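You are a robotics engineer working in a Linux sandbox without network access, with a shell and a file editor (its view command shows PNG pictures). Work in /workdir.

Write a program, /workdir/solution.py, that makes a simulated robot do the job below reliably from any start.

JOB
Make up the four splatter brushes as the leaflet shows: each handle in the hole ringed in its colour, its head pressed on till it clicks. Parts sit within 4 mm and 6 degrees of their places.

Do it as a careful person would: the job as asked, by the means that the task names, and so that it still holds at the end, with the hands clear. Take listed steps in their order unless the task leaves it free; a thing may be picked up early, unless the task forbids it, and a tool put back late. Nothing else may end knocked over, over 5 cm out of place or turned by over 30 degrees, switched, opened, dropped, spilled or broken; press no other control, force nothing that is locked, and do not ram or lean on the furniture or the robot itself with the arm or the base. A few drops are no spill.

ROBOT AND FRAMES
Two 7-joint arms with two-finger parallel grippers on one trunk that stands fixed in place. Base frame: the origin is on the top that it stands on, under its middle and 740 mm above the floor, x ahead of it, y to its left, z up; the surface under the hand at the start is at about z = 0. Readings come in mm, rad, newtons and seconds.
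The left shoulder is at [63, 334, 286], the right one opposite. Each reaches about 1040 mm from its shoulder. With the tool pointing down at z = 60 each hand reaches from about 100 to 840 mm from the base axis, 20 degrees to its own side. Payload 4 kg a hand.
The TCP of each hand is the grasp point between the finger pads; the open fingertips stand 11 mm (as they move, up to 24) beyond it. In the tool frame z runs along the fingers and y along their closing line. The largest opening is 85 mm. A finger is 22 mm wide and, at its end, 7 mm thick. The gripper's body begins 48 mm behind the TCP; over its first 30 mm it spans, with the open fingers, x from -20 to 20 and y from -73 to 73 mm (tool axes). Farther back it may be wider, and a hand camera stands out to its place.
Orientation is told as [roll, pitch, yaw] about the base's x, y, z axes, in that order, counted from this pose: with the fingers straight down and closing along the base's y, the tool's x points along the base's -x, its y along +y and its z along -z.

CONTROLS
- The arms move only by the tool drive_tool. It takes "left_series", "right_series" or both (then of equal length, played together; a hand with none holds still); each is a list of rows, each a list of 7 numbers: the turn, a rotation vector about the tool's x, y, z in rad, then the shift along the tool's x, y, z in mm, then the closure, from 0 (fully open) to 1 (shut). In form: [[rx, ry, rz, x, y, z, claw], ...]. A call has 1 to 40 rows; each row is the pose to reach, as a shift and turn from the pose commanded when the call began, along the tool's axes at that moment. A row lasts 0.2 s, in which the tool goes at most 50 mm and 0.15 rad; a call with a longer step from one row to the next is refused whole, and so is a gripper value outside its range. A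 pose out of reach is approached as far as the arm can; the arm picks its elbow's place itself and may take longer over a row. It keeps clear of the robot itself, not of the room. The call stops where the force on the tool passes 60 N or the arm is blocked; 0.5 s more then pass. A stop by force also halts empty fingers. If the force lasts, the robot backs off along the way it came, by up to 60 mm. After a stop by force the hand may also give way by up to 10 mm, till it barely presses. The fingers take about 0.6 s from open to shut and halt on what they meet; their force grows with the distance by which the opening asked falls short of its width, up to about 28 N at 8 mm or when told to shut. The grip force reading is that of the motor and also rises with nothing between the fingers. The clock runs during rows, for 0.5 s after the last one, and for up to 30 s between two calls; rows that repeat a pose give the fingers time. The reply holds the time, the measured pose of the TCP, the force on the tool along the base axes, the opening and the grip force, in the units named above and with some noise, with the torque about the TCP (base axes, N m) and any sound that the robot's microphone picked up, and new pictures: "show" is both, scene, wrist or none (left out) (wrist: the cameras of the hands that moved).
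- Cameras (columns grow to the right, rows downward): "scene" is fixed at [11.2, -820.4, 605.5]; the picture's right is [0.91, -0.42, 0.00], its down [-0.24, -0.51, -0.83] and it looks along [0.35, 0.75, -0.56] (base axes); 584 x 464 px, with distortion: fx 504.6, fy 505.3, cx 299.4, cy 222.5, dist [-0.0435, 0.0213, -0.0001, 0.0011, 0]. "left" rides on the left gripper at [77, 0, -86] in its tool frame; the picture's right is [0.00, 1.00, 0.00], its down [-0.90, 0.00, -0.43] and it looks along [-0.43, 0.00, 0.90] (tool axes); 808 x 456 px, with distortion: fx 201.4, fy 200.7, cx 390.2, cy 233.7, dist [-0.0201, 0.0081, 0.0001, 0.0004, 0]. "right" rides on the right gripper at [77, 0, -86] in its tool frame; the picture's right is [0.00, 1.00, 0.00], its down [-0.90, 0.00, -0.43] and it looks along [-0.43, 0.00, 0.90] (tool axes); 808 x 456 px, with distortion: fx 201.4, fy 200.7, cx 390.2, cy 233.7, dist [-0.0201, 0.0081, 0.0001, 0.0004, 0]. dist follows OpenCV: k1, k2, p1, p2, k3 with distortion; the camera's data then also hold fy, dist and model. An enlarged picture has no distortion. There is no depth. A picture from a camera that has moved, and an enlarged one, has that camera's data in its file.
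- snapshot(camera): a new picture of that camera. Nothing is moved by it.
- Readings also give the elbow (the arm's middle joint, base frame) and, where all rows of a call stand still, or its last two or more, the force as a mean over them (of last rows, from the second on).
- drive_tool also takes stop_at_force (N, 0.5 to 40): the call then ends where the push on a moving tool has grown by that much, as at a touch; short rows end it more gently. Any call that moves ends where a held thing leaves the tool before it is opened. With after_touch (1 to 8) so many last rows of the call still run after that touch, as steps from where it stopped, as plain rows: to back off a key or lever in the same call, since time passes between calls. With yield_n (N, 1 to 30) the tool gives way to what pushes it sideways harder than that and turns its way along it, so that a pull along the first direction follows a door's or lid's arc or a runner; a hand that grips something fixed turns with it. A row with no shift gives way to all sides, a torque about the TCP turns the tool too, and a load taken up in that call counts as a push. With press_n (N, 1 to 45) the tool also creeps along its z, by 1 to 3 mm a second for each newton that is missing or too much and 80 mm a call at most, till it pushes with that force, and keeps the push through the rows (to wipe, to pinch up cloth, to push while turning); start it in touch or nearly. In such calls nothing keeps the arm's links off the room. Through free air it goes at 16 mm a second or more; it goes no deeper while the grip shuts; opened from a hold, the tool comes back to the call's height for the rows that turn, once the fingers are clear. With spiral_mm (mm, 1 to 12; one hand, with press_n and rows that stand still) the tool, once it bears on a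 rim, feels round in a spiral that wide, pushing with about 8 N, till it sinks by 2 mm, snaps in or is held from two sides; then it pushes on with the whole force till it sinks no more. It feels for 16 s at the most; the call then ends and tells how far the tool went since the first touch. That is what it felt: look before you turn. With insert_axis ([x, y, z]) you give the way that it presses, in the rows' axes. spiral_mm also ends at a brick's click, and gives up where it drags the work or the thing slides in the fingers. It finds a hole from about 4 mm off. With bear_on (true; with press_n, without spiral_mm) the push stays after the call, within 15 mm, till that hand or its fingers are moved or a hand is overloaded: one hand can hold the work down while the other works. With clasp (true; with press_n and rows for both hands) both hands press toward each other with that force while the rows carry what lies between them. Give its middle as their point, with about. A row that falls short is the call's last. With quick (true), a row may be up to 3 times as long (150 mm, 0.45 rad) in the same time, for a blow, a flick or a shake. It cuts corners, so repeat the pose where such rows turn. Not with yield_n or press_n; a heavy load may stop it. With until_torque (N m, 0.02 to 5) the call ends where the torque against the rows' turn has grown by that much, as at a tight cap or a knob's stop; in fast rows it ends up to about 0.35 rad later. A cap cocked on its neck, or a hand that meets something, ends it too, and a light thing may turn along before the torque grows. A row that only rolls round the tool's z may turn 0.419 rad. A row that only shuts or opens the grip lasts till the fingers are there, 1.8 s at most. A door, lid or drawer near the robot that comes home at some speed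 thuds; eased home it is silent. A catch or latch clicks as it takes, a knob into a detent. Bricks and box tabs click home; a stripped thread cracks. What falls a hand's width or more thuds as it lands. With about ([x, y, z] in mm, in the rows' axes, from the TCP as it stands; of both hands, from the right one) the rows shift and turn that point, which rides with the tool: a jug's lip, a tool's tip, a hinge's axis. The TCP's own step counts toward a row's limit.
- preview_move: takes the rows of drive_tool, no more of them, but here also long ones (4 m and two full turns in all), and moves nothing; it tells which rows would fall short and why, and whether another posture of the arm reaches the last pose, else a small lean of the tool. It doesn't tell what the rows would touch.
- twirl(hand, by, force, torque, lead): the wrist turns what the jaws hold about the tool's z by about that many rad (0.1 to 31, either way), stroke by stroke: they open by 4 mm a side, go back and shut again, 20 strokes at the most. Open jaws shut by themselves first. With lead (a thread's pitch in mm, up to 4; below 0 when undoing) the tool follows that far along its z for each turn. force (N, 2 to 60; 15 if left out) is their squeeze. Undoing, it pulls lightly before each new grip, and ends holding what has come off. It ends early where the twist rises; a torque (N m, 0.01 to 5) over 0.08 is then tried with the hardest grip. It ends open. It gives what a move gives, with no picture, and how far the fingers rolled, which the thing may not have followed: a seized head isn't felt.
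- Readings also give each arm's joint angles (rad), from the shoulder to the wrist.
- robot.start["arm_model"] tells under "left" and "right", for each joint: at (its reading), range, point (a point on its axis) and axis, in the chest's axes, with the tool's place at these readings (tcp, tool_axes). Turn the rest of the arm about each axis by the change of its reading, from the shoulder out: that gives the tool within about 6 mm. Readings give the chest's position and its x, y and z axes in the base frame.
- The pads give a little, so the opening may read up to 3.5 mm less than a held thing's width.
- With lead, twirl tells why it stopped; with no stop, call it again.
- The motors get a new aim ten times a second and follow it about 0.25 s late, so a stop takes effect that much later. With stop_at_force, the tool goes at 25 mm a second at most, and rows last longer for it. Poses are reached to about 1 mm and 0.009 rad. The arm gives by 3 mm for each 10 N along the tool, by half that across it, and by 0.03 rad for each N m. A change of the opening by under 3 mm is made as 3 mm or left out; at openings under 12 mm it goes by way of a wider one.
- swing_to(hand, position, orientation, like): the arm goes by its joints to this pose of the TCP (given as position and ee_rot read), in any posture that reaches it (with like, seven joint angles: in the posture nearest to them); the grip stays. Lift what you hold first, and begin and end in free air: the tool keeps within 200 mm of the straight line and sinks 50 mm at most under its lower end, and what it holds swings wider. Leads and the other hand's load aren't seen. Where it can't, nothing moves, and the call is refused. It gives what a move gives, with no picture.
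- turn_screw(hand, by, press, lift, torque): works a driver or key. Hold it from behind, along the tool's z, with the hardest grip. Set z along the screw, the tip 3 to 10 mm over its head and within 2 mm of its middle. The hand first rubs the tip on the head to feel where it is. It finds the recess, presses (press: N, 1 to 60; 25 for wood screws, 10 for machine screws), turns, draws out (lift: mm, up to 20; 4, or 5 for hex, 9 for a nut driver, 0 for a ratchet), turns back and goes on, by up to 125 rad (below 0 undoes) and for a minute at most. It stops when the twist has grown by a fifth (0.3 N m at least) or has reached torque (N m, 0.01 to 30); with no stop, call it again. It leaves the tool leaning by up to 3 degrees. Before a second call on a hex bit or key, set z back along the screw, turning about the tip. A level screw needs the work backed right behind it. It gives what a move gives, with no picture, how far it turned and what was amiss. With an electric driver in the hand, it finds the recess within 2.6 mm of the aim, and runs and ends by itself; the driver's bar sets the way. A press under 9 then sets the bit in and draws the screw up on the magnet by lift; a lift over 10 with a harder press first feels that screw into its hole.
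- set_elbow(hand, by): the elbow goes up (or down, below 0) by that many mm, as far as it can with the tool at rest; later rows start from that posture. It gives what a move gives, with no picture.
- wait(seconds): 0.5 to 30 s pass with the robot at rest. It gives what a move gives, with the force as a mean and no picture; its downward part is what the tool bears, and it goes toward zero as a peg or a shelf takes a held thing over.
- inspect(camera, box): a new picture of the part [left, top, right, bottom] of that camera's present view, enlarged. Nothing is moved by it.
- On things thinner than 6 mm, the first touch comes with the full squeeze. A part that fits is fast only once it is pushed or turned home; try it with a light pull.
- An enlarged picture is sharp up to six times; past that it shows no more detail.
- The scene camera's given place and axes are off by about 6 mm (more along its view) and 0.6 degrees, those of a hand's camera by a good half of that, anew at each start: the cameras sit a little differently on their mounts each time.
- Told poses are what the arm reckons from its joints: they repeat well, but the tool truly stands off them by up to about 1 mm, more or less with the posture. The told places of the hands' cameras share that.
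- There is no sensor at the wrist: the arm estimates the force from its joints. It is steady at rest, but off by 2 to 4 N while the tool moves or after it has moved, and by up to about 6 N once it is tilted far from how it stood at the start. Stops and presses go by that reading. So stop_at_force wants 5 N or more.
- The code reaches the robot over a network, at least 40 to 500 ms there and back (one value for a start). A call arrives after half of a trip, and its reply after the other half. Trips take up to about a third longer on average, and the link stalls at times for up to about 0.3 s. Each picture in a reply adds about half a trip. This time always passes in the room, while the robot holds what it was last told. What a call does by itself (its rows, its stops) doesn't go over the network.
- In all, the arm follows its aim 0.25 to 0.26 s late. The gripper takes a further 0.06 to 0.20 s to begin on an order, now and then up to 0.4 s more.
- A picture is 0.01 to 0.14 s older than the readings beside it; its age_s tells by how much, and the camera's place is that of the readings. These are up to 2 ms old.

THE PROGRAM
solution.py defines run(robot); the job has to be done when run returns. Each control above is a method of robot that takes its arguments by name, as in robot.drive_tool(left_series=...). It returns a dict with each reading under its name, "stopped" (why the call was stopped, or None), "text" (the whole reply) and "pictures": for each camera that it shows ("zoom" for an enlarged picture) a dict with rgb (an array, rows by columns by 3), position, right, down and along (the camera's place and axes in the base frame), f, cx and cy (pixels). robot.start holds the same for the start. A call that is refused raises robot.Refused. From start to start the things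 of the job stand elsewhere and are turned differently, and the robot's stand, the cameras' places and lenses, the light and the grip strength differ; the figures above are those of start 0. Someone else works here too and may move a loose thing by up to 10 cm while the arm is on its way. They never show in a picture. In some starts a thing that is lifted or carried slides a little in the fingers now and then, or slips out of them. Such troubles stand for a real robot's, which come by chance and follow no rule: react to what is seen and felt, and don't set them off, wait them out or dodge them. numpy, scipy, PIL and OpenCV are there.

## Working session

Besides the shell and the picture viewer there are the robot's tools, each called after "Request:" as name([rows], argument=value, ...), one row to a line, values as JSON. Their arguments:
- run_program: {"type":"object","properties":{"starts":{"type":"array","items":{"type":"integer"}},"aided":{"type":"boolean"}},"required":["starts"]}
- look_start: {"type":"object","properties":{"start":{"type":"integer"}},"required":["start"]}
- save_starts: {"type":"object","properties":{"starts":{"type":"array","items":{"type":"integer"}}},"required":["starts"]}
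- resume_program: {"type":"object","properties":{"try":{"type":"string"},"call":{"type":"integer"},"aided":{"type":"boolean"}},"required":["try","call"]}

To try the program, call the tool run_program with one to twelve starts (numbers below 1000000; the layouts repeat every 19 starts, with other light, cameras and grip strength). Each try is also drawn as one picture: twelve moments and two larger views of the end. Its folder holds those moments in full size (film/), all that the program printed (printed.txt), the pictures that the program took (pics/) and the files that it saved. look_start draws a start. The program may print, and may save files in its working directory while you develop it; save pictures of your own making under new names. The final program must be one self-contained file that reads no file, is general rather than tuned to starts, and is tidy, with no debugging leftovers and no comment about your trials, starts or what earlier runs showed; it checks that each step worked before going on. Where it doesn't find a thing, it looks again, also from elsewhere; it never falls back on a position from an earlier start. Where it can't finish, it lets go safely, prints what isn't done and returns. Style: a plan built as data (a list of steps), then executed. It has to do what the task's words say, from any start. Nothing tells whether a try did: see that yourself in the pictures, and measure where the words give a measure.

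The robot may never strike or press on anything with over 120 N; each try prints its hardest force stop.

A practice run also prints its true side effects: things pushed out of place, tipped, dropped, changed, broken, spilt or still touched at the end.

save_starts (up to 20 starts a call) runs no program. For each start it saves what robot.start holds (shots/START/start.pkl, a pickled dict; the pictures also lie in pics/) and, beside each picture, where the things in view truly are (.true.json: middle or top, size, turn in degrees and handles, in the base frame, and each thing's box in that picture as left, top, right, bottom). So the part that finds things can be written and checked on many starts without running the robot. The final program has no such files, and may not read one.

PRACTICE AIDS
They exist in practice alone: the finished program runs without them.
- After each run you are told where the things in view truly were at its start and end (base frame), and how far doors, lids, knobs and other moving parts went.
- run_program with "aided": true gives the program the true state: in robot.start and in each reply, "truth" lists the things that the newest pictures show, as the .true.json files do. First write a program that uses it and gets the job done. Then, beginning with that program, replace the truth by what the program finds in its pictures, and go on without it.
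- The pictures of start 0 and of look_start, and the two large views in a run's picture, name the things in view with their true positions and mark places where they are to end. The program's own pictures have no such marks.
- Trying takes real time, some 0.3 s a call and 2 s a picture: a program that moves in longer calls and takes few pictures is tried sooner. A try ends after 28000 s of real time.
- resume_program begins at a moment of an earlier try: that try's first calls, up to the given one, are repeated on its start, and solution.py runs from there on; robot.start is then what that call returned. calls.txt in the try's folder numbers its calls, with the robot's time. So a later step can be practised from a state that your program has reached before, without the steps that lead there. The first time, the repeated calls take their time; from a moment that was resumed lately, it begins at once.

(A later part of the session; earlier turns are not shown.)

```bash
cd /workdir && sed -n 481,960p /tmp/tidy.py
```

```text
def colours(tint):
    """How much each pixel looks like each material, from its tint against the green mat's."""
    light, warm, cool = np.moveaxis(tint, -1, 0)
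    red, blue = ramp(warm, 0.5, 0.8), ramp(cool - warm, 0.3, 0.6)
    yellow = ramp(-cool, 0.45, 0.65) * (1 - red)
    plain = (1 - red) * (1 - blue) * (1 - yellow)
    mat = 1 - ramp(np.hypot(warm, cool), 0.05, 0.1)
    return {"red": red, "blue": blue, "yellow": yellow, "mat": mat, "thing": 1 - mat,
            "black": plain * (1 - mat) * ramp(-light, 0.3, 0.55) * ramp(cool, -0.2, -0.08),
            "wood": plain * ramp(warm - cool, 0.3, 0.45),
            "metal": plain * ramp(0.65 * warm + 0.76 * cool, 0.035, 0.08) * ramp(light, -0.45, -0.15)}


def patch(colour, height, x, half, rim, weight=1.0):
    """Stamp rows (colour, height, x, half size, weight) for a rectangle that stands out from its rim."""
    outer = np.add(half, rim)
    share = np.prod(half) / (np.prod(outer) - np.prod(half))
    return [(colour, height, x, half, weight * (1 + share)), (colour, height, x, outer, -weight * (1 + share))]


def slab_stamp(half):
    """A wooden rectangle: the band inside its edge against the band outside."""
    return patch("wood", 8, 0, half, 10) + patch("wood", 8, 0, np.subtract(half, 12), 12, -0.7)


def handle_stamp(colour, height):
    return patch(colour, height, 0, (47, 6), 12) + patch("metal", height, 53, (6, 3.5), 7, 0.25)


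STAMPS = {
    "leaflet": [("metal", 5, 12, (12, 210), 1.0), ("thing", 5, -12, (12, 235), -1.0)],
    "stand": [row for colour, x in RINGS.items() for row in patch(colour, RING_TOP, x, (15, 15), 9, 0.25)],
    "rack": slab_stamp((80, 110)),
    "board": slab_stamp((75, 85)),
}


class Chart:
    """The colours in some views, laid flat on a grid over the table."""

    def __init__(self, views, xs, ys, mat=None):
        self.views, self.pitch = views, xs[1] - xs[0]
        self.grid = np.stack(np.meshgrid(xs, ys, [0.0], indexing="ij"), -1)[:, :, 0]
        self.tints = [tints(cv2.GaussianBlur(view.rgb, (0, 0), 0.7)) for view in views]
        self.mat = self.mat_tint() if mat is None else mat
        self.colours = [colours((tint - self.mat).astype(np.float32)) for tint in self.tints]
        self.shown = [np.ones(view.rgb.shape[:2], np.float32) for view in views]

    def mat_tint(self):
        samples = []
        for view, tint in zip(self.views, self.tints):
            pixels = view.project(self.grid)
            near = np.linalg.norm(self.grid - view.camera.p * [1, 1, 0], axis=-1) < 250
            samples.append(view.sample(tint, pixels)[view.holds(pixels) & near])
        samples = np.vstack(samples)
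        return np.median(samples[samples[:, 1] < np.median(samples[:, 1])], axis=0)

    def hide(self, blocks):
        """Leave out the pixels that show these blocks, the fingers or their load."""
        signs = np.array(list(itertools.product((-1, 1), repeat=3)))
        for view, shown in zip(self.views, self.shown):
            for block in view.screens + blocks:
                corners = view.project(block.pose.out(signs * np.add(block.half, block.padding + 3)))
                cv2.fillConvexPoly(shown, cv2.convexHull(np.clip(corners, -2e4, 2e4).astype(np.int32)), 0)

    def layer(self, colour, height):
        points, total, weights = self.grid + height * UP, 0.0, 1e-6
        for view, found, shown in zip(self.views, self.colours, self.shown):
            pixels = view.project(points)
            steep = unit(view.camera.p - points)[..., 2] ** 8
            weight = view.holds(pixels) * view.sample(shown, pixels) * steep
            total, weights = total + weight * view.sample(found[colour], pixels), weights + weight
        return (total / weights).astype(np.float32)

    def bare_mat(self):
        """The places on the mat, and how far round each it is bare."""
        mat = cv2.GaussianBlur(self.layer("mat", 0), (0, 0), 1) > 0.4
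        room = self.pitch * ndimage.distance_transform_edt(np.pad(mat, 1))[1:-1, 1:-1]
        places, room = self.grid[::6, ::6].reshape(-1, 3), room[::6, ::6].ravel()
        if room.max() < 50:
            raise Trouble("the mat is not in view")
        return places[room > 12], room[room > 12]

    def match(self, stamp, yaws):
        """The best pose of a stamp on the chart and how well it fits."""
        layers = {row[:2]: self.layer(*row[:2]) for row in stamp}
        reach = int(max(np.hypot(abs(row[2]) + row[3][0], row[3][1]) for row in stamp) / self.pitch) + 1
        x, y = np.mgrid[-reach:reach + 1, -reach:reach + 1] * self.pitch
        best = (-np.inf, None)
        for yaw in yaws:
            u, v = x * np.cos(yaw) + y * np.sin(yaw), y * np.cos(yaw) - x * np.sin(yaw)
            kernels = dict.fromkeys(layers, 0.0)
            for colour, height, middle, half, weight in stamp:
                inside = ramp(np.minimum(half[0] - np.abs(u - middle), half[1] - np.abs(v)) / self.pitch, -0.5, 0.5)
                kernels[colour, height] += weight * inside / inside.sum()
            fit = sum(cv2.filter2D(layers[key], -1, kernels[key], borderType=cv2.BORDER_CONSTANT) for key in layers)
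            cell = np.unravel_index(fit.argmax(), fit.shape)
            best = max(best, (float(fit[cell]), level(*self.grid[cell], yaw)), key=lambda found: found[0])
        return best[::-1]

    def find(self, stamp, low, high):
        pose, _ = self.match(stamp, np.arange(low, high, 0.13))
        return self.match(stamp, yaw_of(pose) + np.linspace(-0.075, 0.075, 7))

    def spottiness(self, colour, height):
        """Where there is a spot of this colour and of a ferrule's size."""
        layer, size = self.layer(colour, height), 1 / self.pitch
        return cv2.GaussianBlur(layer, (0, 0), 6 * size) - 1.6 * cv2.GaussianBlur(layer, (0, 0), 25 * size)

    def spots(self, colour, least, height=13.0):
        """The places of the spots of a colour, the clearest first."""
        clear = self.spottiness(colour, height)
        peaks = (clear == ndimage.maximum_filter(clear, int(22 / self.pitch) | 1)) & (clear > least)
        return list(self.grid[peaks][np.argsort(-clear[peaks])] + height * UP)


def lying(point, anchor, yaw, dip=0.0):
    """The pose of a part that lies with the place anchor mm up its axis at a point."""
    axis = np.cos(dip) * heading(yaw) - np.sin(dip) * UP
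    return Pose(point - anchor * axis, axes_from(axis, heading(yaw + np.pi / 2)))


def fit_part(part, pose, views, spread, swing, reaches, spacing=1.2):
    """Fit a head or handle that may shift and turn in every way, but keeps level if it stands on the mat or a board."""
    tilts = [swing * pose.R[:, 0], swing * pose.R[:, 1]]
    if abs(pose.axis[2]) > 0.99 and pose.along(part.length / 2)[2] < 45:
        pose, tilts = Pose(pose.p, axes_from(pose.axis * UP, pose.R[:, 0])), []
    basis = freedoms(spread * np.eye(3), tilts + [1.5 * swing * pose.axis] * part.bladed)
    return fit_outline(part, pose, views, basis, pose.along(0.45 * part.length), reaches, spacing)


def shaken_fit(part, pose, views):
    """A close fit, started afresh from poses round about so that it does not rest on a wrong edge."""
    best = fit_part(part, pose, views, 2.0, 0.08, (3,))
    rolls = [level(0, 0, 0, roll) for roll in np.arange(1, 8) * np.pi / 8] * part.bladed
    tips = [Pose(25 * (UP - turn(way) @ UP), turn(way)) for way in 0.09 * np.vstack([np.eye(3)[:2], -np.eye(3)[:2]])]
    for shakes in (rolls, [level(0, 0, 2.5, 0), level(0, 0, -2.5, 0)] + tips, [level(0, 0, 0, 0)]):
        best = best_of([best] + [fit_part(part, best[0] @ shake, views, 1.0, 0.07, (2,)) for shake in shakes])
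    return best


def best_fit(part, guesses, views):
    """Fit a part roughly from each guess, and closely from the best of them."""
    fits = sorted((fit_part(part, guess, views, 4.0, 0.17, (7, 3), 2.5) for guess in guesses), key=lambda fit: -fit[1])
    pose, _ = best_of(fit_part(part, pose, views, 2.0, 0.08, (3,)) for pose, _ in fits[:3])
    return shaken_fit(part, pose, views)


def tint_along(pose, views, low, high):
    """The usual tint of a part over a stretch of its axis."""
    points = pose.along(np.linspace(low, high, 12)[:, None])
    samples = [view.sample(cv2.blur(view.rgb, (9, 9)), view.project(points)[None])[0] for view in views]
    return np.median(tints(np.vstack(samples)), axis=0)


# ---------------------------------------------------------------- the arms

CAMERA = Pose(np.array([77.0, 0.0, -86.0]), turn([0, -0.4445, 0]) @ turn(np.pi / 2 * UP))
PAD_HALF, PAD_TIP, PAD_THICK = 11.0, 23.9, 6.7
FULL_OPENING = 85.0
# The arms keep to one family of postures: the elbow out in front and the wrist bent.
USUAL_RANGE = (np.array([-2.5, -0.3, -2.3, -np.pi, -np.pi, 0.13, -np.pi]), np.array([2.5, np.pi, 2.3] + 4 * [np.pi]))
SWING_ROOM = 12.0
JOINT_WEIGHTS = np.array([1.5, 1.5, 1, 1, 0.7, 0.8, 0.4])


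def hand_balls(opening):
    """Balls (x, y, z, radius in the tool frame) that cover the hand behind its finger pads."""
    y = opening / 2
    side = [(8, y + 12, -18, 13), (-8, y + 12, -18, 13), (8, y + 28, -36, 13), (-8, y + 28, -36, 13),
            (0, y / 4 + 51, -63, 16), (0, 22, -72, 25), (-40, 8, -93, 15), (-40, 8, -112, 15), (62, 25, -151, 25)]
    middle = [(0, 0, -105, 40), (0, 0, -145, 43), (0, 0, -190, 45), (0, 0, -235, 48), (0, 0, -280, 50),
              (83, 0, -98, 22), (58, 0, -112, 15)]
    return np.array(side + [(x, -y, z, r) for x, y, z, r in side] + middle, float)


def finger_blocks(opening):
    """What the fingers hide from the hand's own camera."""
    y = opening / 2
    parts = ((y + 3.3, 5, (11, 3.3, 19)), (y + 10, -5, (7.5, 4, 22)), (y + 24, -42, (20, 22, 29)))
    return [box((0, side * out, z), half, 0.7) for out, z, half in parts for side in (-1, 1)]


def drawn_back(opening):
    """How far short of PAD_TIP the fingertips are at a wide opening."""
    return 12.9 * ramp(opening, 28, FULL_OPENING) ** 1.5


def finger_points(shut, opening):
    """Points on the fingers, on their way from an opening to the width at which they shut."""
    inner, outer = shut / 2, opening / 2 + PAD_THICK
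    across, out = np.linspace(-PAD_HALF, PAD_HALF, 7), np.linspace(inner, outer, 5)
    side = [(x, y, PAD_TIP) for x in across for y in out]
    side += [(x, y, z) for x in (-PAD_HALF, PAD_HALF) for y in out[::2] for z in (20, 16, 11, 5, -3, -12)]
    side += [(x, outer + 6.5, z) for x in (-7.5, 0, 7.5) for z in (17, 10, 0)]
    side = np.array(side)
    side[:, 2] -= drawn_back(np.clip(2 * (side[:, 1] - PAD_THICK), shut, opening))
    return np.vstack([side, side * [1, -1, 1]])


class Chain:
    """Kinematics of one arm, for many postures at once."""

    def __init__(self, start, hand):
        model = start["arm_model"][hand]
        chest = Pose(np.array(start["chest position"]), np.array(start["chest axes"]).T)
        self.home, (self.low, self.high) = np.array(model["at"]), np.clip(np.array(model["range"]).T, *USUAL_RANGE)
        self.points, self.axes = chest.out(model["point"]), unit(np.array(model["axis"]) @ chest.R.T)
        self.tool = chest @ Pose(np.array(model["tcp"]), Rotation.from_matrix(model["tool_axes"]).inv().as_matrix())
        self.skews = np.array([np.cross(np.eye(3), axis) for axis in self.axes])

    def forward(self, postures):
        """Tool places and axes, and the points and axes of the joints."""
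        change = np.atleast_2d(postures) - self.home
        R, t = np.tile(np.eye(3), (len(change), 1, 1)), np.zeros((len(change), 3))
        points, axes = np.empty((2, len(change), 7, 3))
        for j, skew in enumerate(self.skews):
            points[:, j], axes[:, j] = R @ self.points[j] + t, R @ self.axes[j]
            angle = change[:, j, None, None]
            R = R @ (np.eye(3) + np.sin(angle) * skew + (1 - np.cos(angle)) * (skew @ skew))
            t = points[:, j] - R @ self.points[j]
        return R @ self.tool.p + t, R @ self.tool.R, points, axes

    def solve(self, goal, seeds, rounds=40):
        """Postures near the seeds that give the goal, and which of them do."""
        postures = np.array(seeds, float)
        for _ in range(rounds):
            p, R, points, axes = self.forward(postures)
            error = np.hstack([(goal.p - p) / 300, turn_between(R, goal.R)])
            if np.abs(error).max() < 1e-4:
                break
            effect = np.concatenate([cross(axes, p[:, None] - points) / 300, axes], 2)
            damped = effect.transpose(0, 2, 1) @ effect + 0.002 * np.eye(6)
            step = (effect @ np.linalg.solve(damped, error[..., None]))[..., 0]
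            step /= np.maximum(1, 2 * np.abs(step).max(1, keepdims=True))
            postures = np.clip(postures + step, self.low + 0.12, self.high - 0.12)
        return postures, np.abs(error).max(1) < 1e-3

    def room(self, postures, blocks, balls):
        """How far each posture keeps the arm, and the balls that ride on the tool, from everything."""
        p, R, points, _ = self.forward(postures)
        shoulder, elbow, wrist = points[:, 1, None], points[:, 3, None], points[:, 5, None]
        upper = shoulder + (elbow - shoulder) * np.array([0.4, 0.6, 0.8, 1.0])[:, None]
        lower = elbow + (wrist - elbow) * np.array([0.2, 0.4, 0.6, 0.8, 1.0])[:, None]
        hand = p[:, None] + balls[:, :3] @ R.transpose(0, 2, 1)
        column = rod(self.points[0] * [1, 1, 0], self.points[0] + 120 * UP, 54)
        outside = clearance(blocks + [column], np.concatenate([upper, lower, hand], 1), np.r_[[62] * 9, balls[:, 3]])
        inside = np.linalg.norm(hand[:, :, None] - upper[:, None], axis=-1) - balls[:, 3, None] - 60
        return np.minimum(outside, inside.min((1, 2)))


class Arm:
    """One arm with its hand and camera.

    load names the part in the hand, held is its pose there and hold the grip it was taken with.
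    """

    def __init__(self, robot, hand):
        self.robot, self.hand = robot, hand
        self.side = 1 if hand == "left" else -1
        self.chain = Chain(robot.start, hand)
        self.lens = robot.start["pictures"][hand]
        self.reply = robot.start
        self.aim = self.pose
        self.mount, self.mat = CAMERA, None
        self.opening = FULL_OPENING
        self.load = self.held = self.hold = None
        self.deliveries, self.clicked = 0, False
        self.parked = []
        self.rng = np.random.default_rng(0)

    def read(self, name):
        return np.array(self.reply[f"{self.hand}_{name}"], float)

    @property
    def pose(self):
        return Pose(self.read("position"), Rotation.from_euler("xyz", self.read("ee_rot")).as_matrix() @ TOOL_DOWN)

    @property
    def posture(self):
        return self.read("joint angles")

    @property
    def width(self):
        return float(self.read("grip_width"))

    def blocks(self):
        """This arm as an obstacle to the other."""
        points, tool = self.chain.forward(self.posture)[2][0], self.pose
        joints = [points[0] * [1, 1, 0], points[1], points[3], points[5], tool.along(-100)]
        return [rod(a, b, 62) for a, b in zip(joints, joints[1:])] + [box((25, 0, -80), (70, 65, 95), 15).at(tool)]

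    def balls(self):
        fingers = [(0, side * (self.width / 2 + 5), z, 12.5) for side in (-1, 1) for z in (0, 14)]
        load = SHAPES[self.load].balls(self.held) if self.load else ()
        return np.vstack([hand_balls(self.width), *fingers, *load])

    def drive(self, rows, **options):
        rows = [[*map(float, row), float(1 - self.opening / FULL_OPENING)] for row in rows]
        self.reply = self.robot.drive_tool(**{f"{self.hand}_series": rows}, **options)
        self.clicked |= bool(re.search("heard:.*(snap|click)", self.reply["text"]))
        return self.reply["stopped"]

    def slide(self, goal, step=15.0, **options):
        """Go straight from the pose last commanded to a new one; tells why the arm stopped short, if it did."""
        start = self.aim
        move = np.r_[start.R.T @ turn_between(start.R, goal.R), start.into(goal.p)]
        count = int(np.clip(np.ceil(max(np.linalg.norm(move[3:]) / step, np.linalg.norm(move[:3]) / 0.1)), 1, 40))
        stopped = self.drive(move * np.arange(1, count + 1)[:, None] / count, **options)
        if stopped:
            move *= np.clip(start.into(self.pose.p) @ move[3:] / (move[3:] @ move[3:] + 1e-6), 0, 1)
        self.aim = start @ Pose(move[3:], turn(move[:3]))
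        return stopped

    def at(self, goal):
        return np.linalg.norm(goal.p - self.pose.p) < 1.2 and np.linalg.norm(turn_between(self.pose.R, goal.R)) < 0.015

    def glide(self, goal):
        """Go straight to a pose through what should be free air."""
        for _ in range(2):
            stopped = self.slide(goal, step=8.0, stop_at_force=12)
            if stopped:
                raise Trouble(f"the {self.hand} hand was stopped: {stopped}")
            if self.at(goal):
                return
            self.aim = self.pose
        if np.linalg.norm(goal.p - self.pose.p) > 3:
            raise OutOfReach(f"the {self.hand} hand fell short")

    def grip(self, opening):
        self.opening = float(np.clip(opening, 0, FULL_OPENING))
        self.drive(np.zeros((3, 6)))

    def reach(self, poses, blocks, balls, start=None, margin=6.0, spare=0.15):
        """The cheapest posture at the first pose from which the arm can follow the rest, and its cost."""
        chain, start = self.chain, self.posture if start is None else start
        if max(np.linalg.norm(pose.along(-309) - chain.points[1]) for pose in poses) > 725:
            return None, np.inf
        seeds = [start, start + self.rng.normal(0, 0.6, (20, 7)), self.rng.uniform(chain.low, chain.high, (70, 7))]
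        first, good = chain.solve(poses[0], np.vstack(seeds))
        first = now = first[good]
        cost = 0.5 * (np.abs(first - start) * JOINT_WEIGHTS).sum(1)
        for pose, least in zip(poses, [max(margin, SWING_ROOM)] + [margin] * len(poses)):
            if not len(first):
                break
            now, good = chain.solve(pose, now, 12)
            slack, room = np.minimum(now - chain.low, chain.high - now), chain.room(now, blocks, balls)
            elbow = chain.forward(now)[2][:, 3, 2]
            cost = cost + (8 * np.maximum(0.45 - slack, 0).sum(1) + np.maximum(600 - elbow, 0) / 70
                           + 5 * np.maximum(0.45 - now[:, 3], 0) + np.maximum(25 - room, 0) / 12) / len(poses)
            good &= (room > least) & (slack.min(1) > spare)
            first, now, cost = first[good], now[good], cost[good]
        return (first[cost.argmin()], cost.min()) if len(first) else (None, np.inf)

    def route(self, goal, blocks, balls):
        """Postures to pass through so that the swing to a posture stays in free air."""
        chain, ends = self.chain, np.array([self.posture, goal])
        tight, tools = chain.room(ends, blocks, balls) - 3, chain.forward(ends)[0]

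        def free(a, b):
            path = np.linspace(a, b, int(np.abs(b - a).max() / 0.05) + 2)
            gone = np.linalg.norm(chain.forward(path)[0][:, None] - tools, axis=2)
            return (chain.room(path, blocks, balls) > np.minimum((tight + 0.2 * gone).min(1), 25)).all()

        if free(*ends):
            return [goal]
        share = np.clip(self.rng.uniform(-0.3, 1.3, (600, 1)), 0, 1)
        scatter = self.rng.uniform(0, 0.6, (600, 1)) * self.rng.normal(0, 1, (600, 7))
        stops = ends[0] + share * (goal - ends[0]) + scatter
        places = tools[0] + share * (tools[1] - tools[0]) + self.rng.uniform((-100, -80, -30), (150, 80, 280), (600, 3))
        stops, _ = chain.solve(Pose(places, chain.forward(stops)[1]), stops, 6)
        stops = np.clip(stops, chain.low + 0.15, chain.high - 0.15)
        p, R, _, _ = chain.forward(stops)
        over_table = (p[:, 0] > 130) & (p[:, 2] < 500) & (R[:, 2, 2] < 0.1)
        stops = np.vstack([ends, stops[over_table & (chain.room(stops, blocks, balls) > 30)][:250]])
        costs = 0.3 + np.linalg.norm((stops[:, None] - stops) * JOINT_WEIGHTS, axis=2) ** 1.5
        tried = {}
        for _ in range(400):
            before = dijkstra(costs, indices=1, return_predecessors=True)[1]
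            way = [0]
            while way[-1] > 1 or len(way) == 1:
                way.append(before[way[-1]])
            if way[-1] < 0:
                break
            for a, b in zip(way, way[1:]):
                tried[a, b] = tried.get((a, b)) or free(stops[a], stops[b])
                if not tried[a, b]:
                    costs[a, b] = costs[b, a] = np.inf
                    break
            else:
                for k in range(len(way) - 2, 0, -1):
                    if free(stops[way[k - 1]], stops[way[k + 1]]):
                        del way[k]
                return list(stops[way[1:]])
        raise Trouble("no free way for the arm")

    def swing(self, goal):
        """Go to a posture by the joints, in pieces that keep close to the way that was checked."""
        start = self.posture
        p, R, _, _ = self.chain.forward(np.linspace(start, goal, 9))
        widest, bow = np.abs(goal - start).max(), np.linalg.norm(p - np.linspace(p[0], p[-1], 9), axis=1).max()
        if widest < 2.6 and bow < 45:
            angles = Rotation.from_matrix(R[-1] @ TOOL_DOWN).as_euler("xyz")
            try:
                self.reply = self.robot.swing_to(hand=self.hand, position=p[-1].tolist(),
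                                                 orientation=angles.tolist(), like=goal.tolist())
            except self.robot.Refused as refusal:
                if widest < 0.5:
                    raise Trouble(f"the swing was refused: {refusal}") from refusal
            else:
                self.aim = self.pose
                if self.reply["stopped"]:
                    raise Trouble(f"the swing was stopped: {self.reply['stopped']}")
                return
        self.swing((start + goal) / 2)
        self.swing(goal)

    def zoom(self, frame):
        picture = self.robot.inspect(camera=self.hand, box=[int(edge) for edge in frame])["pictures"]["zoom"]
        tool = self.pose
        return View(picture, tool @ self.mount, tool, [block.at(tool) for block in finger_blocks(self.width)])

    def look(self, point, span):
        """An enlarged picture that shows at least span mm about a point."""
        size = np.array(self.lens["rgb"].shape[1::-1])
        seen = (self.pose @ self.mount).into(point)
        half = size / size[1] * np.clip(self.lens["f"] * span / seen[2], size[1] / 6, size[1] - 2) / 2
        middle = np.clip(self.lens["f"] * seen[:2] / seen[2] + [self.lens["cx"], self.lens["cy"]], half, size - half)
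        return self.zoom([*(middle - half), *(middle + half)])


# ---------------------------------------------------------------- the workplace

TABLE = box((400, 0, -50), (3000, 3000, 50))
TRUNK = (rod((0, 0, 0), (0, 0, 75), 62), box((-110, 0, 400), (75, 110, 400)))
UNSEEN = box((500, 0, 0), (380, 700, 280))
CLOSE_UP = 85.0
PARKING = ((260, 640, 420), (360, 560, 420), (140, 700, 440))


def down_at(point, yaw=0.0, roll=0.0):
    return Pose(np.array(point, float), turn([roll, 0, 0]) @ turn(yaw * UP) @ TOOL_DOWN)


@dataclass(frozen=True)
class Way:
    """Poses for the tool to pass through in straight lines; for work on a part: above it, near, there, away."""
    poses: tuple
    cost: float = 0.0
    opening: float = FULL_OPENING

    @property
    def there(self):
        return self.poses[2]


def choose(arm, ways, blocks, margin, limit=np.inf, later=lambda way: 0.0):
    """The cheapest way under a limit that the arm can follow: its cost, the way and the posture to begin it in.

    later tells what a way will cost in the moves that come after it.
    """
    best = (limit, None, None)
    for way in sorted(ways, key=lambda way: way.cost):
        if way.cost + 0.6 < best[0]:
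            posture, strain = arm.reach(way.poses, blocks, hand_balls(way.opening), margin=margin)
            cost = way.cost + 0.3 * strain
            if cost < best[0]:
                best = min(best, (cost + later(way), way, posture), key=lambda choice: choice[0])
    return best


class Cell:
    """The two arms, what is known of the things, and safe ways to move among them.

    places: the poses of the things, without the part in the hand; bare: the mat as last seen;
    fitted: handles seen in their holes and heads pressed home; misses: failed tries to grip each part;
    awkward: places that allowed no useful hold; mishaps: what is worth another try, a failed fit included.
    """
```

```bash
cd /workdir && sed -n 961,1410p /tmp/tidy.py
```

```text
    def __init__(self, robot):
        self.arms = {hand: Arm(robot, hand) for hand in ("left", "right")}
        self.working = self.arms["left"]
        self.places, self.bare = {}, None
        self.fitted, self.misses, self.awkward = set(), Counter(), []
        self.troubles, self.upset, self.surveyed = 0, False, False
        self.mishaps = (Trouble, robot.Refused, ValueError)

    def other(self, arm):
        return self.arms["left" if arm.hand == "right" else "right"]

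    def use(self, arm):
        """Give an arm the table to itself."""
        self.park(self.other(arm))
        self.working = arm
        return arm

    def handy(self, arm, point):
        """Give the table to this arm, unless the other is much nearer to a point or alone can look at it."""
        def distance(either):
            return np.linalg.norm(point - either.chain.points[1]) - 150 * (either is arm)

        near, far = sorted(self.arms.values(), key=distance)
        return self.use(near if self.lookout(near, point) is not None else far)

    def in_stand(self):
        """The parts that stand in the stand or on a handle there."""
        return [name for name, pose in self.places.items() if name not in FIXTURES and is_upright(pose)
                and (np.abs(self.places["stand"].into(pose.p)[:2]) < (117, 31)).all()]

    def place_stand(self, stand):
        """Note a new place of the stand, and of what stands in it."""
        stand = Pose(stand.p * [1, 1, 0], stand.R)
        for name in self.in_stand():
            self.places[name] = stand @ self.places["stand"].inverse() @ self.places[name]
        self.places["stand"] = stand

    def blocks(self, *names):
        return [block for name, pose in self.places.items() if name in names for block in SHAPES[name].blocks(pose)]

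    def things(self, without=()):
        beyond = WALL.at(self.places["leaflet"]) if "leaflet" in self.places else UNSEEN
        return [TABLE, *TRUNK, *self.blocks(*set(SHAPES) - set(without)), beyond]

    def obstacles(self, arm):
        return self.things() + self.other(arm).blocks()

    def travel(self, arm, posture):
        for stop in arm.route(posture, self.obstacles(arm), arm.balls()):
            arm.swing(stop)

    def go(self, arm, ways, margin=6.0, **options):
        """Swing to the beginning of the best of some ways, and return that way."""
        _, way, posture = choose(arm, ways, self.obstacles(arm), margin, **options)
        if way is None:
            raise OutOfReach(f"the {arm.hand} hand cannot get there")
        self.travel(arm, posture)
        return way

    def park(self, arm):
        spots = [np.array(spot) * [1, arm.side, 1] for spot in PARKING]
        if min(np.linalg.norm(arm.pose.p - spot) for spot in spots) > 20:
            self.go(arm, [Way((down_at(spot, arm.side * 1.0),), 5.0 * rank) for rank, spot in enumerate(spots)])
        arm.parked = arm.blocks()

    def lookout(self, arm, point, height=CLOSE_UP):
        """A posture with the hand above a point and room to roll the wrist all round, if the arm has one."""
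        balls = arm.balls()
        outer = balls[(balls[:, :2] != 0).any(1) | (balls[:, 2] > 0)]
        swept = [np.column_stack([outer[:, :3] @ turn(roll * UP), outer[:, 3]]) for roll in np.arange(0.52, 6.2, 0.52)]
        blocks = self.things() + self.other(arm).parked
        away = unit((point - arm.chain.points[1]) * [1, 1, 0])
        sides = (away, -away, heading(np.pi), cross(UP, away), cross(away, UP))
        leans = [np.zeros(3)] + [size * side for size in (0.3, 0.55) for side in sides]
        choices = itertools.product(leans, (0, 50, 110))
        for lean, more in sorted(choices, key=lambda choice: 200 * np.linalg.norm(choice[0]) + choice[1]):
            R = turn(cross(UP, lean)) @ down_at(point, np.arctan2(-arm.pose.R[1, 0], -arm.pose.R[0, 0])).R
            pose = Pose(point - (height + more) * R[:, 2], R)
            posture, _ = arm.reach([pose], blocks, np.vstack([balls, *swept]), margin=15.0, spare=0.25)
            if posture is not None:
                return posture
        return None

    def views(self, arm, point, span, rolls=(-2.1, 0.0, 2.1), height=CLOSE_UP):
        """Close pictures of a point from several sides, got by rolling the wrist above it."""
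        def screened(roll):
            p, R, _, _ = arm.chain.forward(np.r_[posture[:6], roll])
            eye = Pose(p[0], R[0]).out(arm.mount.p)
            return any(block.hides(eye, point) for block in self.blocks("leaflet"))

        posture, views = self.lookout(arm, point, height), []
        if posture is None:
            raise OutOfReach(f"the {arm.hand} hand cannot look there")
        for roll in sorted(rolls, reverse=bool(arm.posture[6] > 0)):
            nearby = np.clip(roll + np.array([0, 0.5, -0.5, 1, -1, 1.5, -1.5]), -2.7, 2.7)
            self.travel(arm, np.r_[posture[:6], min(nearby, key=screened)])
            views.append(arm.look(point, span))
        return views


# ---------------------------------------------------------------- ways to hold a part

@dataclass(frozen=True)
class Grip:
    """A family of holds, each entry from the best choice to the worst.

    slants: degrees between the fingers and the part's axis, and whether the camera is on the
    side of its upper (1) or lower (-1) end; depths: how far the pads reach past the axis;
    fronts: how far they stay from the lower end; openings: of the fingers on their way there;
    widths: the least and the most that they may read once they are shut.
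    """
    slants: tuple
    depths: tuple
    fronts: tuple
    openings: tuple
    widths: tuple

    def span(self, part):
        return 2 * part.radii(12.0)[1]

    def settled(self, held):
        """A pose in the hand as the pads leave it: the axis midway between them, a blade flat against them."""
        return Pose(held.p * [1, 0, 1], axes_from(held.axis * [1, 0, 1], held.R[:, 0] * [1, self is not BLADE_GRIP, 1]))

    def holds(self, part, pose):
        """For each way to turn the hand to a part: (cost, opening, tool pose) of its holds, cheapest first."""
        if abs(pose.axis[2]) > 0.9:
            above, rolls, roll_cost = pose.R[:, 0], range(0, 360, 180 if part.bladed else 45), 0.0
        else:
            above, rolls, roll_cost = unit(UP - pose.axis[2] * pose.axis), (0, 10, -10, 20, -20, 32, -32), 0.25
        for (i, (slant, camera)), (j, roll) in itertools.product(enumerate(self.slants), enumerate(rolls)):
            out = turn(np.radians(roll) * pose.axis) @ above
            sin, cos = np.sin(np.radians(slant)), np.cos(np.radians(slant))
            R = axes_from(-cos * pose.axis - sin * out, camera * (sin * pose.axis - cos * out))
            holds = []
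            for choice in itertools.product(*map(enumerate, (self.depths, self.fronts, self.openings))):
                ranks, (depth, front, opening) = zip(*choice)
                tips = pose.along(front + PAD_HALF * sin) + (PAD_HALF * abs(cos) - depth) * out
                corner = front + PAD_HALF * sin * (1 + np.sign(round(cos, 3)))
                bite = depth - max(-corner, corner - part.barrel, 0) * abs(cos) / max(sin, 1e-9)
                cost = 0.3 * i + roll_cost * j + np.dot(ranks, (0.8, 0.4, 1.2))
                if bite > 2.2 or slant == 0:
                    holds.append((cost, opening, Pose(tips - PAD_TIP * R[:, 2], R)))
            yield sorted(holds, key=lambda hold: hold[0])


class EndGrip(Grip):
    """Holds with a pad on each end of a lying head: slants lean the hand round it, fronts shift the hand across it."""

    def span(self, part):
        return part.length

    def settled(self, held):
        return held

    def holds(self, part, pose):
        if part is HANDLE or abs(pose.axis[2]) > 0.4:
            return
        axis, tip = unit(pose.axis * [1, 1, 0]), PAD_TIP - drawn_back(part.length)
        middle = np.r_[pose.along(part.length / 2)[:2], min(pose.p[2], pose.along(part.length)[2])]
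        for i, (slant, camera) in enumerate(self.slants):
            out = turn(np.radians(slant) * axis) @ UP
            R = axes_from(-out, camera * cross(axis, out))
            holds = [(0.2 * i + 0.8 * j + 0.3 * k, opening, Pose(middle + (tip - depth) * out + front * R[:, 0], R))
                     for j, depth in enumerate(self.depths) for k, front in enumerate(self.fronts)
                     for opening in self.openings]
            yield sorted(holds, key=lambda hold: hold[0])


# A slanting hold lets the hand take a lying part and turn it upright.
HANDLE_GRIP = Grip(slants=((45, -1), (52, -1), (38, -1), (60, -1)),
                   depths=(11, 8, 5.5, 4), fronts=(54, 47, 61, 40, 70), openings=(28, 21), widths=(11, 16))
RAISING_GRIP = Grip(slants=((60, 1), (55, 1), (65, 1), (45, -1), (40, -1)),
                    depths=(6.5, 5.5, 4.5, 3.5), fronts=(2.5, 4.5), openings=(28, 23), widths=(14.5, 19.8))
# Any hold will do to move a part out of a tight corner, even one by its ends where no finger fits behind it.
FREEING_GRIPS = (Grip(slants=tuple(itertools.product((90, 70, 110, 125, 140), (1, -1))),
                      depths=(5, 3.5, 2.5), fronts=(0, 6, -6, 14, -12, 30), openings=(28, 23), widths=(3, 22)),
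                 EndGrip(slants=tuple(itertools.product((0, 12, -12, 25, -25, 38, -38), (1, -1))),
                         depths=(5, 3.5, 2, 1, 0), fronts=(0, 3, -3, 6, -6, 8, -8), openings=(70,), widths=(46, 61)))
# Just above a ferrule's taper the pads cannot slide down under a push, and they set a blade square.
BLADE_GRIP = Grip(slants=((0, 1),), depths=(PAD_HALF,), fronts=(32,), openings=(28,), widths=(2.2, 7.5))
FITTING_GRIPS = {
    "flat": BLADE_GRIP,
    "stencil": replace(BLADE_GRIP, fronts=(7,), openings=(32,), widths=(15.5, 20)),
    "fan": BLADE_GRIP,
    "round": replace(BLADE_GRIP, widths=(7.8, 13)),
    **dict.fromkeys(RINGS, HANDLE_GRIP),
}


def free_holds(grip, part, pose, blocks):
    """For each way to turn the hand, the best hold that it can come down to without touching anything else."""
    blocks = [block for block in blocks if block.distance(pose.p) < 350]
    near = [TABLE] + [block for block in blocks if block.distance(pose.along(part.length / 2)) < 90]
    bodies = {opening: (hand_balls(opening), finger_points(grip.span(part), opening)) for opening in grip.openings}
    backs = np.array([0, 5, 12, 25, 45])[:, None, None] * UP
    for holds in grip.holds(part, pose):
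        best = (np.inf,)
        for cost, opening, tool in itertools.takewhile(lambda hold: hold[0] < best[0], holds):
            balls, points = bodies[opening]
            gap = clearance(near, tool.out(points - backs)).min()
            if gap > 0.8 and clearance(blocks, tool.out(balls[:, :3] - backs), balls[:, 3]).min() > 3:
                best = min(best, (cost + 2 * max(2 - gap, 0), opening, tool), key=lambda hold: hold[0])
        if best[0] < np.inf:
            yield best


# ---------------------------------------------------------------- looking for the things

# Sets of places to look from; y counts towards the looking arm's own side.
LOOKOUTS = (((350, 230, 400), (350, -230, 400)),
            ((400, 380, 380), (330, 60, 420), (400, -180, 380)),
            ((300, 140, 440), (470, 330, 350), (310, -200, 360)))
LEAST_MATCH = {"leaflet": 0.55, "stand": 0.18, "rack": 0.35, "board": 0.3}
LEAST_FIT, FAINT_FIT = 0.2, 0.15
HAIR_TINTS = {"flat": (-0.78, 0.63, -0.48), "stencil": (-0.12, 0.21, -0.18),
              "fan": (-0.14, 0.25, -0.24), "round": (-1.05, 0.26, -0.01)}


def label(name):
    return f"{name} handle" if name in RINGS else f"{name} head" if name in HEADS else name


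def overview(cell, arm, attempt):
    """Wide pictures of the whole table, from other places after each failure."""
    cell.use(arm)
    spots, views = np.array(LOOKOUTS[(cell.troubles + attempt) % len(LOOKOUTS)]) * [1, arm.side, 1], []
    for spot in sorted(spots, key=lambda spot: spot[1] * np.sign(-arm.pose.p[1])):
        cell.go(arm, [Way((down_at(spot, 0, -arm.side * lean),), 20 * lean) for lean in (0, 0.3, 0.5)])
        view = arm.zoom([arm.lens["cx"] - 235, 0, arm.lens["cx"] + 235, 265])
        views.append(view.behind(SHAPES[arm.load].blocks(arm.pose @ arm.held) if arm.load else []))
    return views


def table_chart(views, hidden=()):
    chart = Chart(views, np.arange(70, 700, 3.0), np.arange(-620, 560, 3.0))
    chart.hide([*hidden, *(rod((60, y, 0), (60, y, 250), 48) for y in (-330, 330))])
    return chart


def follow_stand(cell, arm, sighting, views):
    """Keep the stand's known place unless wide views show it elsewhere; then measure it from close by."""
    last, ends = cell.places["stand"], [[-90, 0, 0], [90, 0, 0]]
    fits = [fit_level(FIXTURES["stand"], pose, views, 3.0, (5, 3), spacing=2.5) for pose in (last, sighting)]
    pose, fit = best_of([(fits[0][0], fits[0][1] + 0.05), fits[1]])
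    if fit > FAINT_FIT and np.abs(pose.out(ends) - last.out(ends)).max() > 4:
        cell.place_stand(pose)
        views = cell.views(arm, pose.out(RING_TOP * UP), 250, height=150)
        cell.place_stand(fit_level(FIXTURES["stand"], pose, views, 3.0, (6, 3))[0])


def find_fixtures(cell, arm, views):
    chart = table_chart(views)
    arm.mat, cell.bare = chart.mat, chart.bare_mat()
    for name, low, high in (("leaflet", -0.6, 0.6), ("stand", 0, 2 * np.pi), ("rack", 0, np.pi), ("board", 0, np.pi)):
        pose, match = chart.find(STAMPS[name], low, high)
        if name != "leaflet":
            pose, _ = fit_level(SHAPES[name], pose, views, 5.0, (10, 4), spacing=2.5)
        if name == "stand" and name in cell.places:
            follow_stand(cell, arm, pose, views)
        elif match > LEAST_MATCH[name]:
            cell.places[name] = pose
        if name in cell.places:
            chart.hide(cell.blocks(name))
        elif name in ("leaflet", "stand"):
            raise Trouble(f"the {name} is not in view")


def handle_guess(chart, colour, heights):
    """The pose of a lying handle that best matches a chart, and how well."""
    def best_at(height):
        pose, match = chart.find(handle_stamp(colour, height), 0, 2 * np.pi)
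        return lying(pose.p + height * UP, SHOULDER / 2, yaw_of(pose)), match

    return best_of(map(best_at, heights))


def survey(cell, arm, attempt=0):
    """Note where the fixtures and the loose handles are; returns a chart that shows the loose heads."""
    views = overview(cell, arm, attempt)
    find_fixtures(cell, arm, views)
    chart = table_chart(views, cell.blocks("leaflet", *cell.in_stand()) + BLACK_FOOT.blocks(cell.places["stand"]))
    for colour in RINGS:
        if colour not in (arm.load, *cell.in_stand()):
            cell.places.pop(colour, None)
            guess, match = handle_guess(chart, colour, (25, 9, 59))
            if match > 0.4:
                cell.places[colour] = guess
    return chart


def calibrate(cell, hand):
    """Find the stand, and from its rings how the hand's camera sits on its mount."""
    arm = cell.arms[hand]
    cell.places.pop("stand", None)
    find_fixtures(cell, arm, overview(cell, arm, 0))
    middle = cell.places["stand"].out(RING_TOP * UP)
    views = cell.views(arm, middle, 250, height=75) + cell.views(arm, middle, 250, rolls=(-1.0, 1.2), height=200)
    arm.mount, stand = true_mount(views, CAMERA, cell.places["stand"])
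    cell.place_stand(stand)
    return True


def chart_about(arm, views, point, half, pitch, hidden=()):
    steps = np.arange(-half, half, pitch)
    chart = Chart(views, point[0] + steps, point[1] + steps, arm.mat)
    chart.hide(list(hidden))
    return chart


def examine_handle(cell, arm, colour, spot):
    """Look closely for a handle that lies or leans, and note its pose if it is there."""
    views = cell.views(arm, spot, 140)
    chart = chart_about(arm, views, spot, 85, 2.0, BLACK_FOOT.blocks(cell.places["stand"]))
    guess, _ = handle_guess(chart, colour, (7, 16, 25, 40, 59))
    yaw = np.arctan2(*guess.axis[1::-1])
    guesses = [lying(guess.along(SHOULDER / 2 + way * along), SHOULDER / 2 + along, yaw + np.arccos(way), dip)
               for way in (1, -1) for dip in (0, -0.3, 0.3, -0.6, 0.6) for along in ((0, -28, 28) if dip else (0,))]
    pose, _ = best_fit(HANDLE, guesses, views)
    pose, fit = best_fit(HANDLE, [pose @ level(0, 0, slide, 0) for slide in (0, -8, 8, -16, 16)], views)
    body, spigot = (colours(tint_along(pose, views, *stretch) - arm.mat) for stretch in ((10, 85), (98, 104)))
    if fit > LEAST_FIT and body[colour] > 0.5 and spigot["metal"] > 0.3:
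        cell.places[colour] = pose


def head_fit(arm, name, ferrule, spot, views):
    """The pose about a ferrule in which a head best explains the views, and how well its outline and hair agree."""
    guesses = [lying(ferrule, 16, yaw, 0.15) for yaw in np.arange(12) * np.pi / 6]
    guesses += [level(*point[:2], 0, yaw) for point in (ferrule, spot) for yaw in (0, np.pi / 2)]
    if name == "stencil":  # Its hair is cut flat, so it can stand on it.
        guesses += [Pose(np.r_[point[:2], HEADS[name].length], TOOL_DOWN) for point in (ferrule, spot)]
    pose, fit = best_fit(HEADS[name], guesses, views)
    # A standing ferrule mirrors the mat, so less of its outline shows, and the roots of its hair are hidden.
    gain, stretch = (1.25, (41, 50)) if is_upright(pose) else (1.0, (36, 45))
    spread = np.array([0.45, 0.09, 0.1]) + 0.16 * np.abs(HAIR_TINTS[name])
    off = (tint_along(pose, views, *stretch) - arm.mat - HAIR_TINTS[name]) / spread
    return pose, gain * fit - 0.02 * (off ** 2).sum()


def room_about(cell, points):
    """How far some points are from anything that a head could rest on, and from anything that it cannot be in."""
    perches = [TABLE, *cell.blocks("stand", "rack", "board", *RINGS)]
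    solids = cell.things(without=("rack", "board", *HEADS, *RINGS))
    return [clearance(blocks, points[..., None, :]) for blocks in (perches, solids)]


def shiniest(cell, chart, spot):
    """The place near a spot that looks most like a ferrule, and how much."""
    heights = np.array([9, 17, 33, 61])
    places = chart.grid + heights[:, None, None, None] * UP
    off, (drop, gap) = np.linalg.norm((places - spot)[..., :2], axis=-1), room_about(cell, places)
    likely = ((off < 33) & (drop < 20) & (gap > 2)) * np.exp(-0.5 * (off / 35) ** 2)
    shine = likely * [chart.spottiness("metal", height) for height in heights]
    return places.reshape(-1, 3)[shine.argmax()], shine.max()


def examine_spot(cell, arm, spot):
    """Look closely at a spot, and note which heads are there and how they lie."""
    views = cell.views(arm, spot, 100)
    chart, kinds = chart_about(arm, views, spot, 51, 1.5), [name for name in HEADS if name not in cell.in_stand()]
    for least_shine in (-np.inf, 0.16, 0.16, 0.16)[:len(kinds)]:
        ferrule, shine = shiniest(cell, chart, spot)
        if shine < least_shine:
            return
        fits = {name: head_fit(arm, name, ferrule, spot, views) for name in kinds}
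        name = max(kinds, key=lambda name: fits[name][1])
        pose, fit = fits[name]
        drops, gaps = room_about(cell, pose.along(np.array([[16], [0], [50]])))
        if fit < LEAST_FIT or drops.min() > 20 or gaps[0] < 3:
            return
        cell.places[name] = pose
        kinds.remove(name)
        chart.hide(cell.blocks(name))
        views = [view.behind(cell.blocks(name)) for view in views]


def examine(cell, arm, name):
    """Look closely where a part was last seen; it is forgotten unless it is still about there."""
    part, last = SHAPES[name], cell.places[name]
    spot = last.along(part.length - 30 if is_upright(last) else 50 if name in RINGS else 16)
    arm = cell.handy(arm, spot)
    if is_upright(last):
        views = cell.views(arm, spot, 85)
        screens = cell.blocks("stand", *set(cell.in_stand()) - {name, *RINGS})
        pose, fit = shaken_fit(part, last, [view.behind(screens) for view in views])
        if fit > FAINT_FIT and pose.axis[2] > 0.98:
            cell.places[name] = pose
            return
    del cell.places[name]
    if name in RINGS:
        examine_handle(cell, arm, name, spot)
    else:
        examine_spot(cell, arm, spot)


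def search_heads(cell, arm, chart, name, afresh):
    """Examine each clear spot of metal that no known head explains, and fainter spots till the head is found."""
    def on_table(spots):
        return [spot for spot in spots if cv2.pointPolygonTest(table, spot[:2].tolist(), False) >= 0]

    table = cv2.convexHull(cell.bare[0][:, :2].astype(np.float32))
    seen = [cell.places[head].along(16) for head in HEADS if head in cell.places and not afresh]
    clear = on_table(chart.spots("metal", 0.4))[:6]
    faint = [spot for spot in on_table(chart.spots("thing", 0.1)) if clearance(cell.things()[1:], spot[None]) > 12]
    doubtful = faint[:3] + on_table(chart.spots("metal", 0.25))[:7] + chart.spots("metal", 0.1)[:9]
    for rank, spot in enumerate(clear + doubtful):
        wanted = name not in cell.places or rank < len(clear) and set(HEADS) - set(cell.in_stand())
        if wanted and all(np.linalg.norm(spot - point) > 25 for point in seen):
            seen.append(spot)
            with contextlib.suppress(OutOfReach):
                examine_spot(cell, cell.handy(arm, spot), spot)


def locate(cell, arm, name, seat):
    """Make sure where a part is now; one that is not on the table may have dropped into its seat."""
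    for attempt in range(4):
        if attempt or name not in cell.places or not cell.surveyed:
            chart = survey(cell, cell.other(arm) if attempt == 2 else arm, attempt)
            if name in HEADS:
                search_heads(cell, arm, chart, name, afresh=attempt > 0)
            cell.surveyed = True
        if attempt == 1:
            cell.places.setdefault(name, seat)
        if name in cell.places:
            examine(cell, arm, name)
        if name in cell.places:
            return cell.places[name]
    raise DeadEnd(f"the {label(name)} is nowhere to be seen")


# ---------------------------------------------------------------- handling the parts

STAND_OFF, LIFT, RELEASE = 45.0, 60.0, 14.0
FULL_PRESS, SIDE_PRESS = 30.0, 6.0
FAIR_COST, LAST_RESORT = 4.5, 6.5


def ways_to_put(held, opening, targets):
    """Ways that bring a part, held so, straight down to each of some (cost, pose)."""
    tools = [(cost, target @ held.inverse()) for cost, target in targets]
    return [Way((tool.shifted((LIFT + 30) * UP), tool.shifted(45 * UP), tool,
                 tool.shifted(25 * UP - STAND_OFF * tool.axis)), cost, opening) for cost, tool in tools]


def way_to_take(tool, cost, opening):
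    near = tool.shifted(-STAND_OFF * tool.axis)
    return Way((near.shifted(40 * UP), near, tool, tool.shifted(LIFT * UP)), cost, opening)
```

```bash
cd /workdir && bash dev/final.sh && cp solution.py old/final_v2.py && grep -n -i -E "dbg|truth|note\(|spy|open\(|pickle|trial|start [0-9]" solution.py; tail -12 solution.py; md5sum solution.py
```

```text
undefined set()
1861 lines; over 120: 0 max 120
    with contextlib.suppress(*cell.mishaps):
        cell.park(arm)


def run(robot):
    cell = Cell(robot)
    undone = list(itertools.dropwhile(lambda step: carry_out(cell, step), PLAN))
    finish(cell)
    for step in undone:
        print(f"Not done: {step.goal}")
    if not undone:
        print("All four brushes are made up.")
4d285cca54b868efccd2709ba57aba98  solution.py
```

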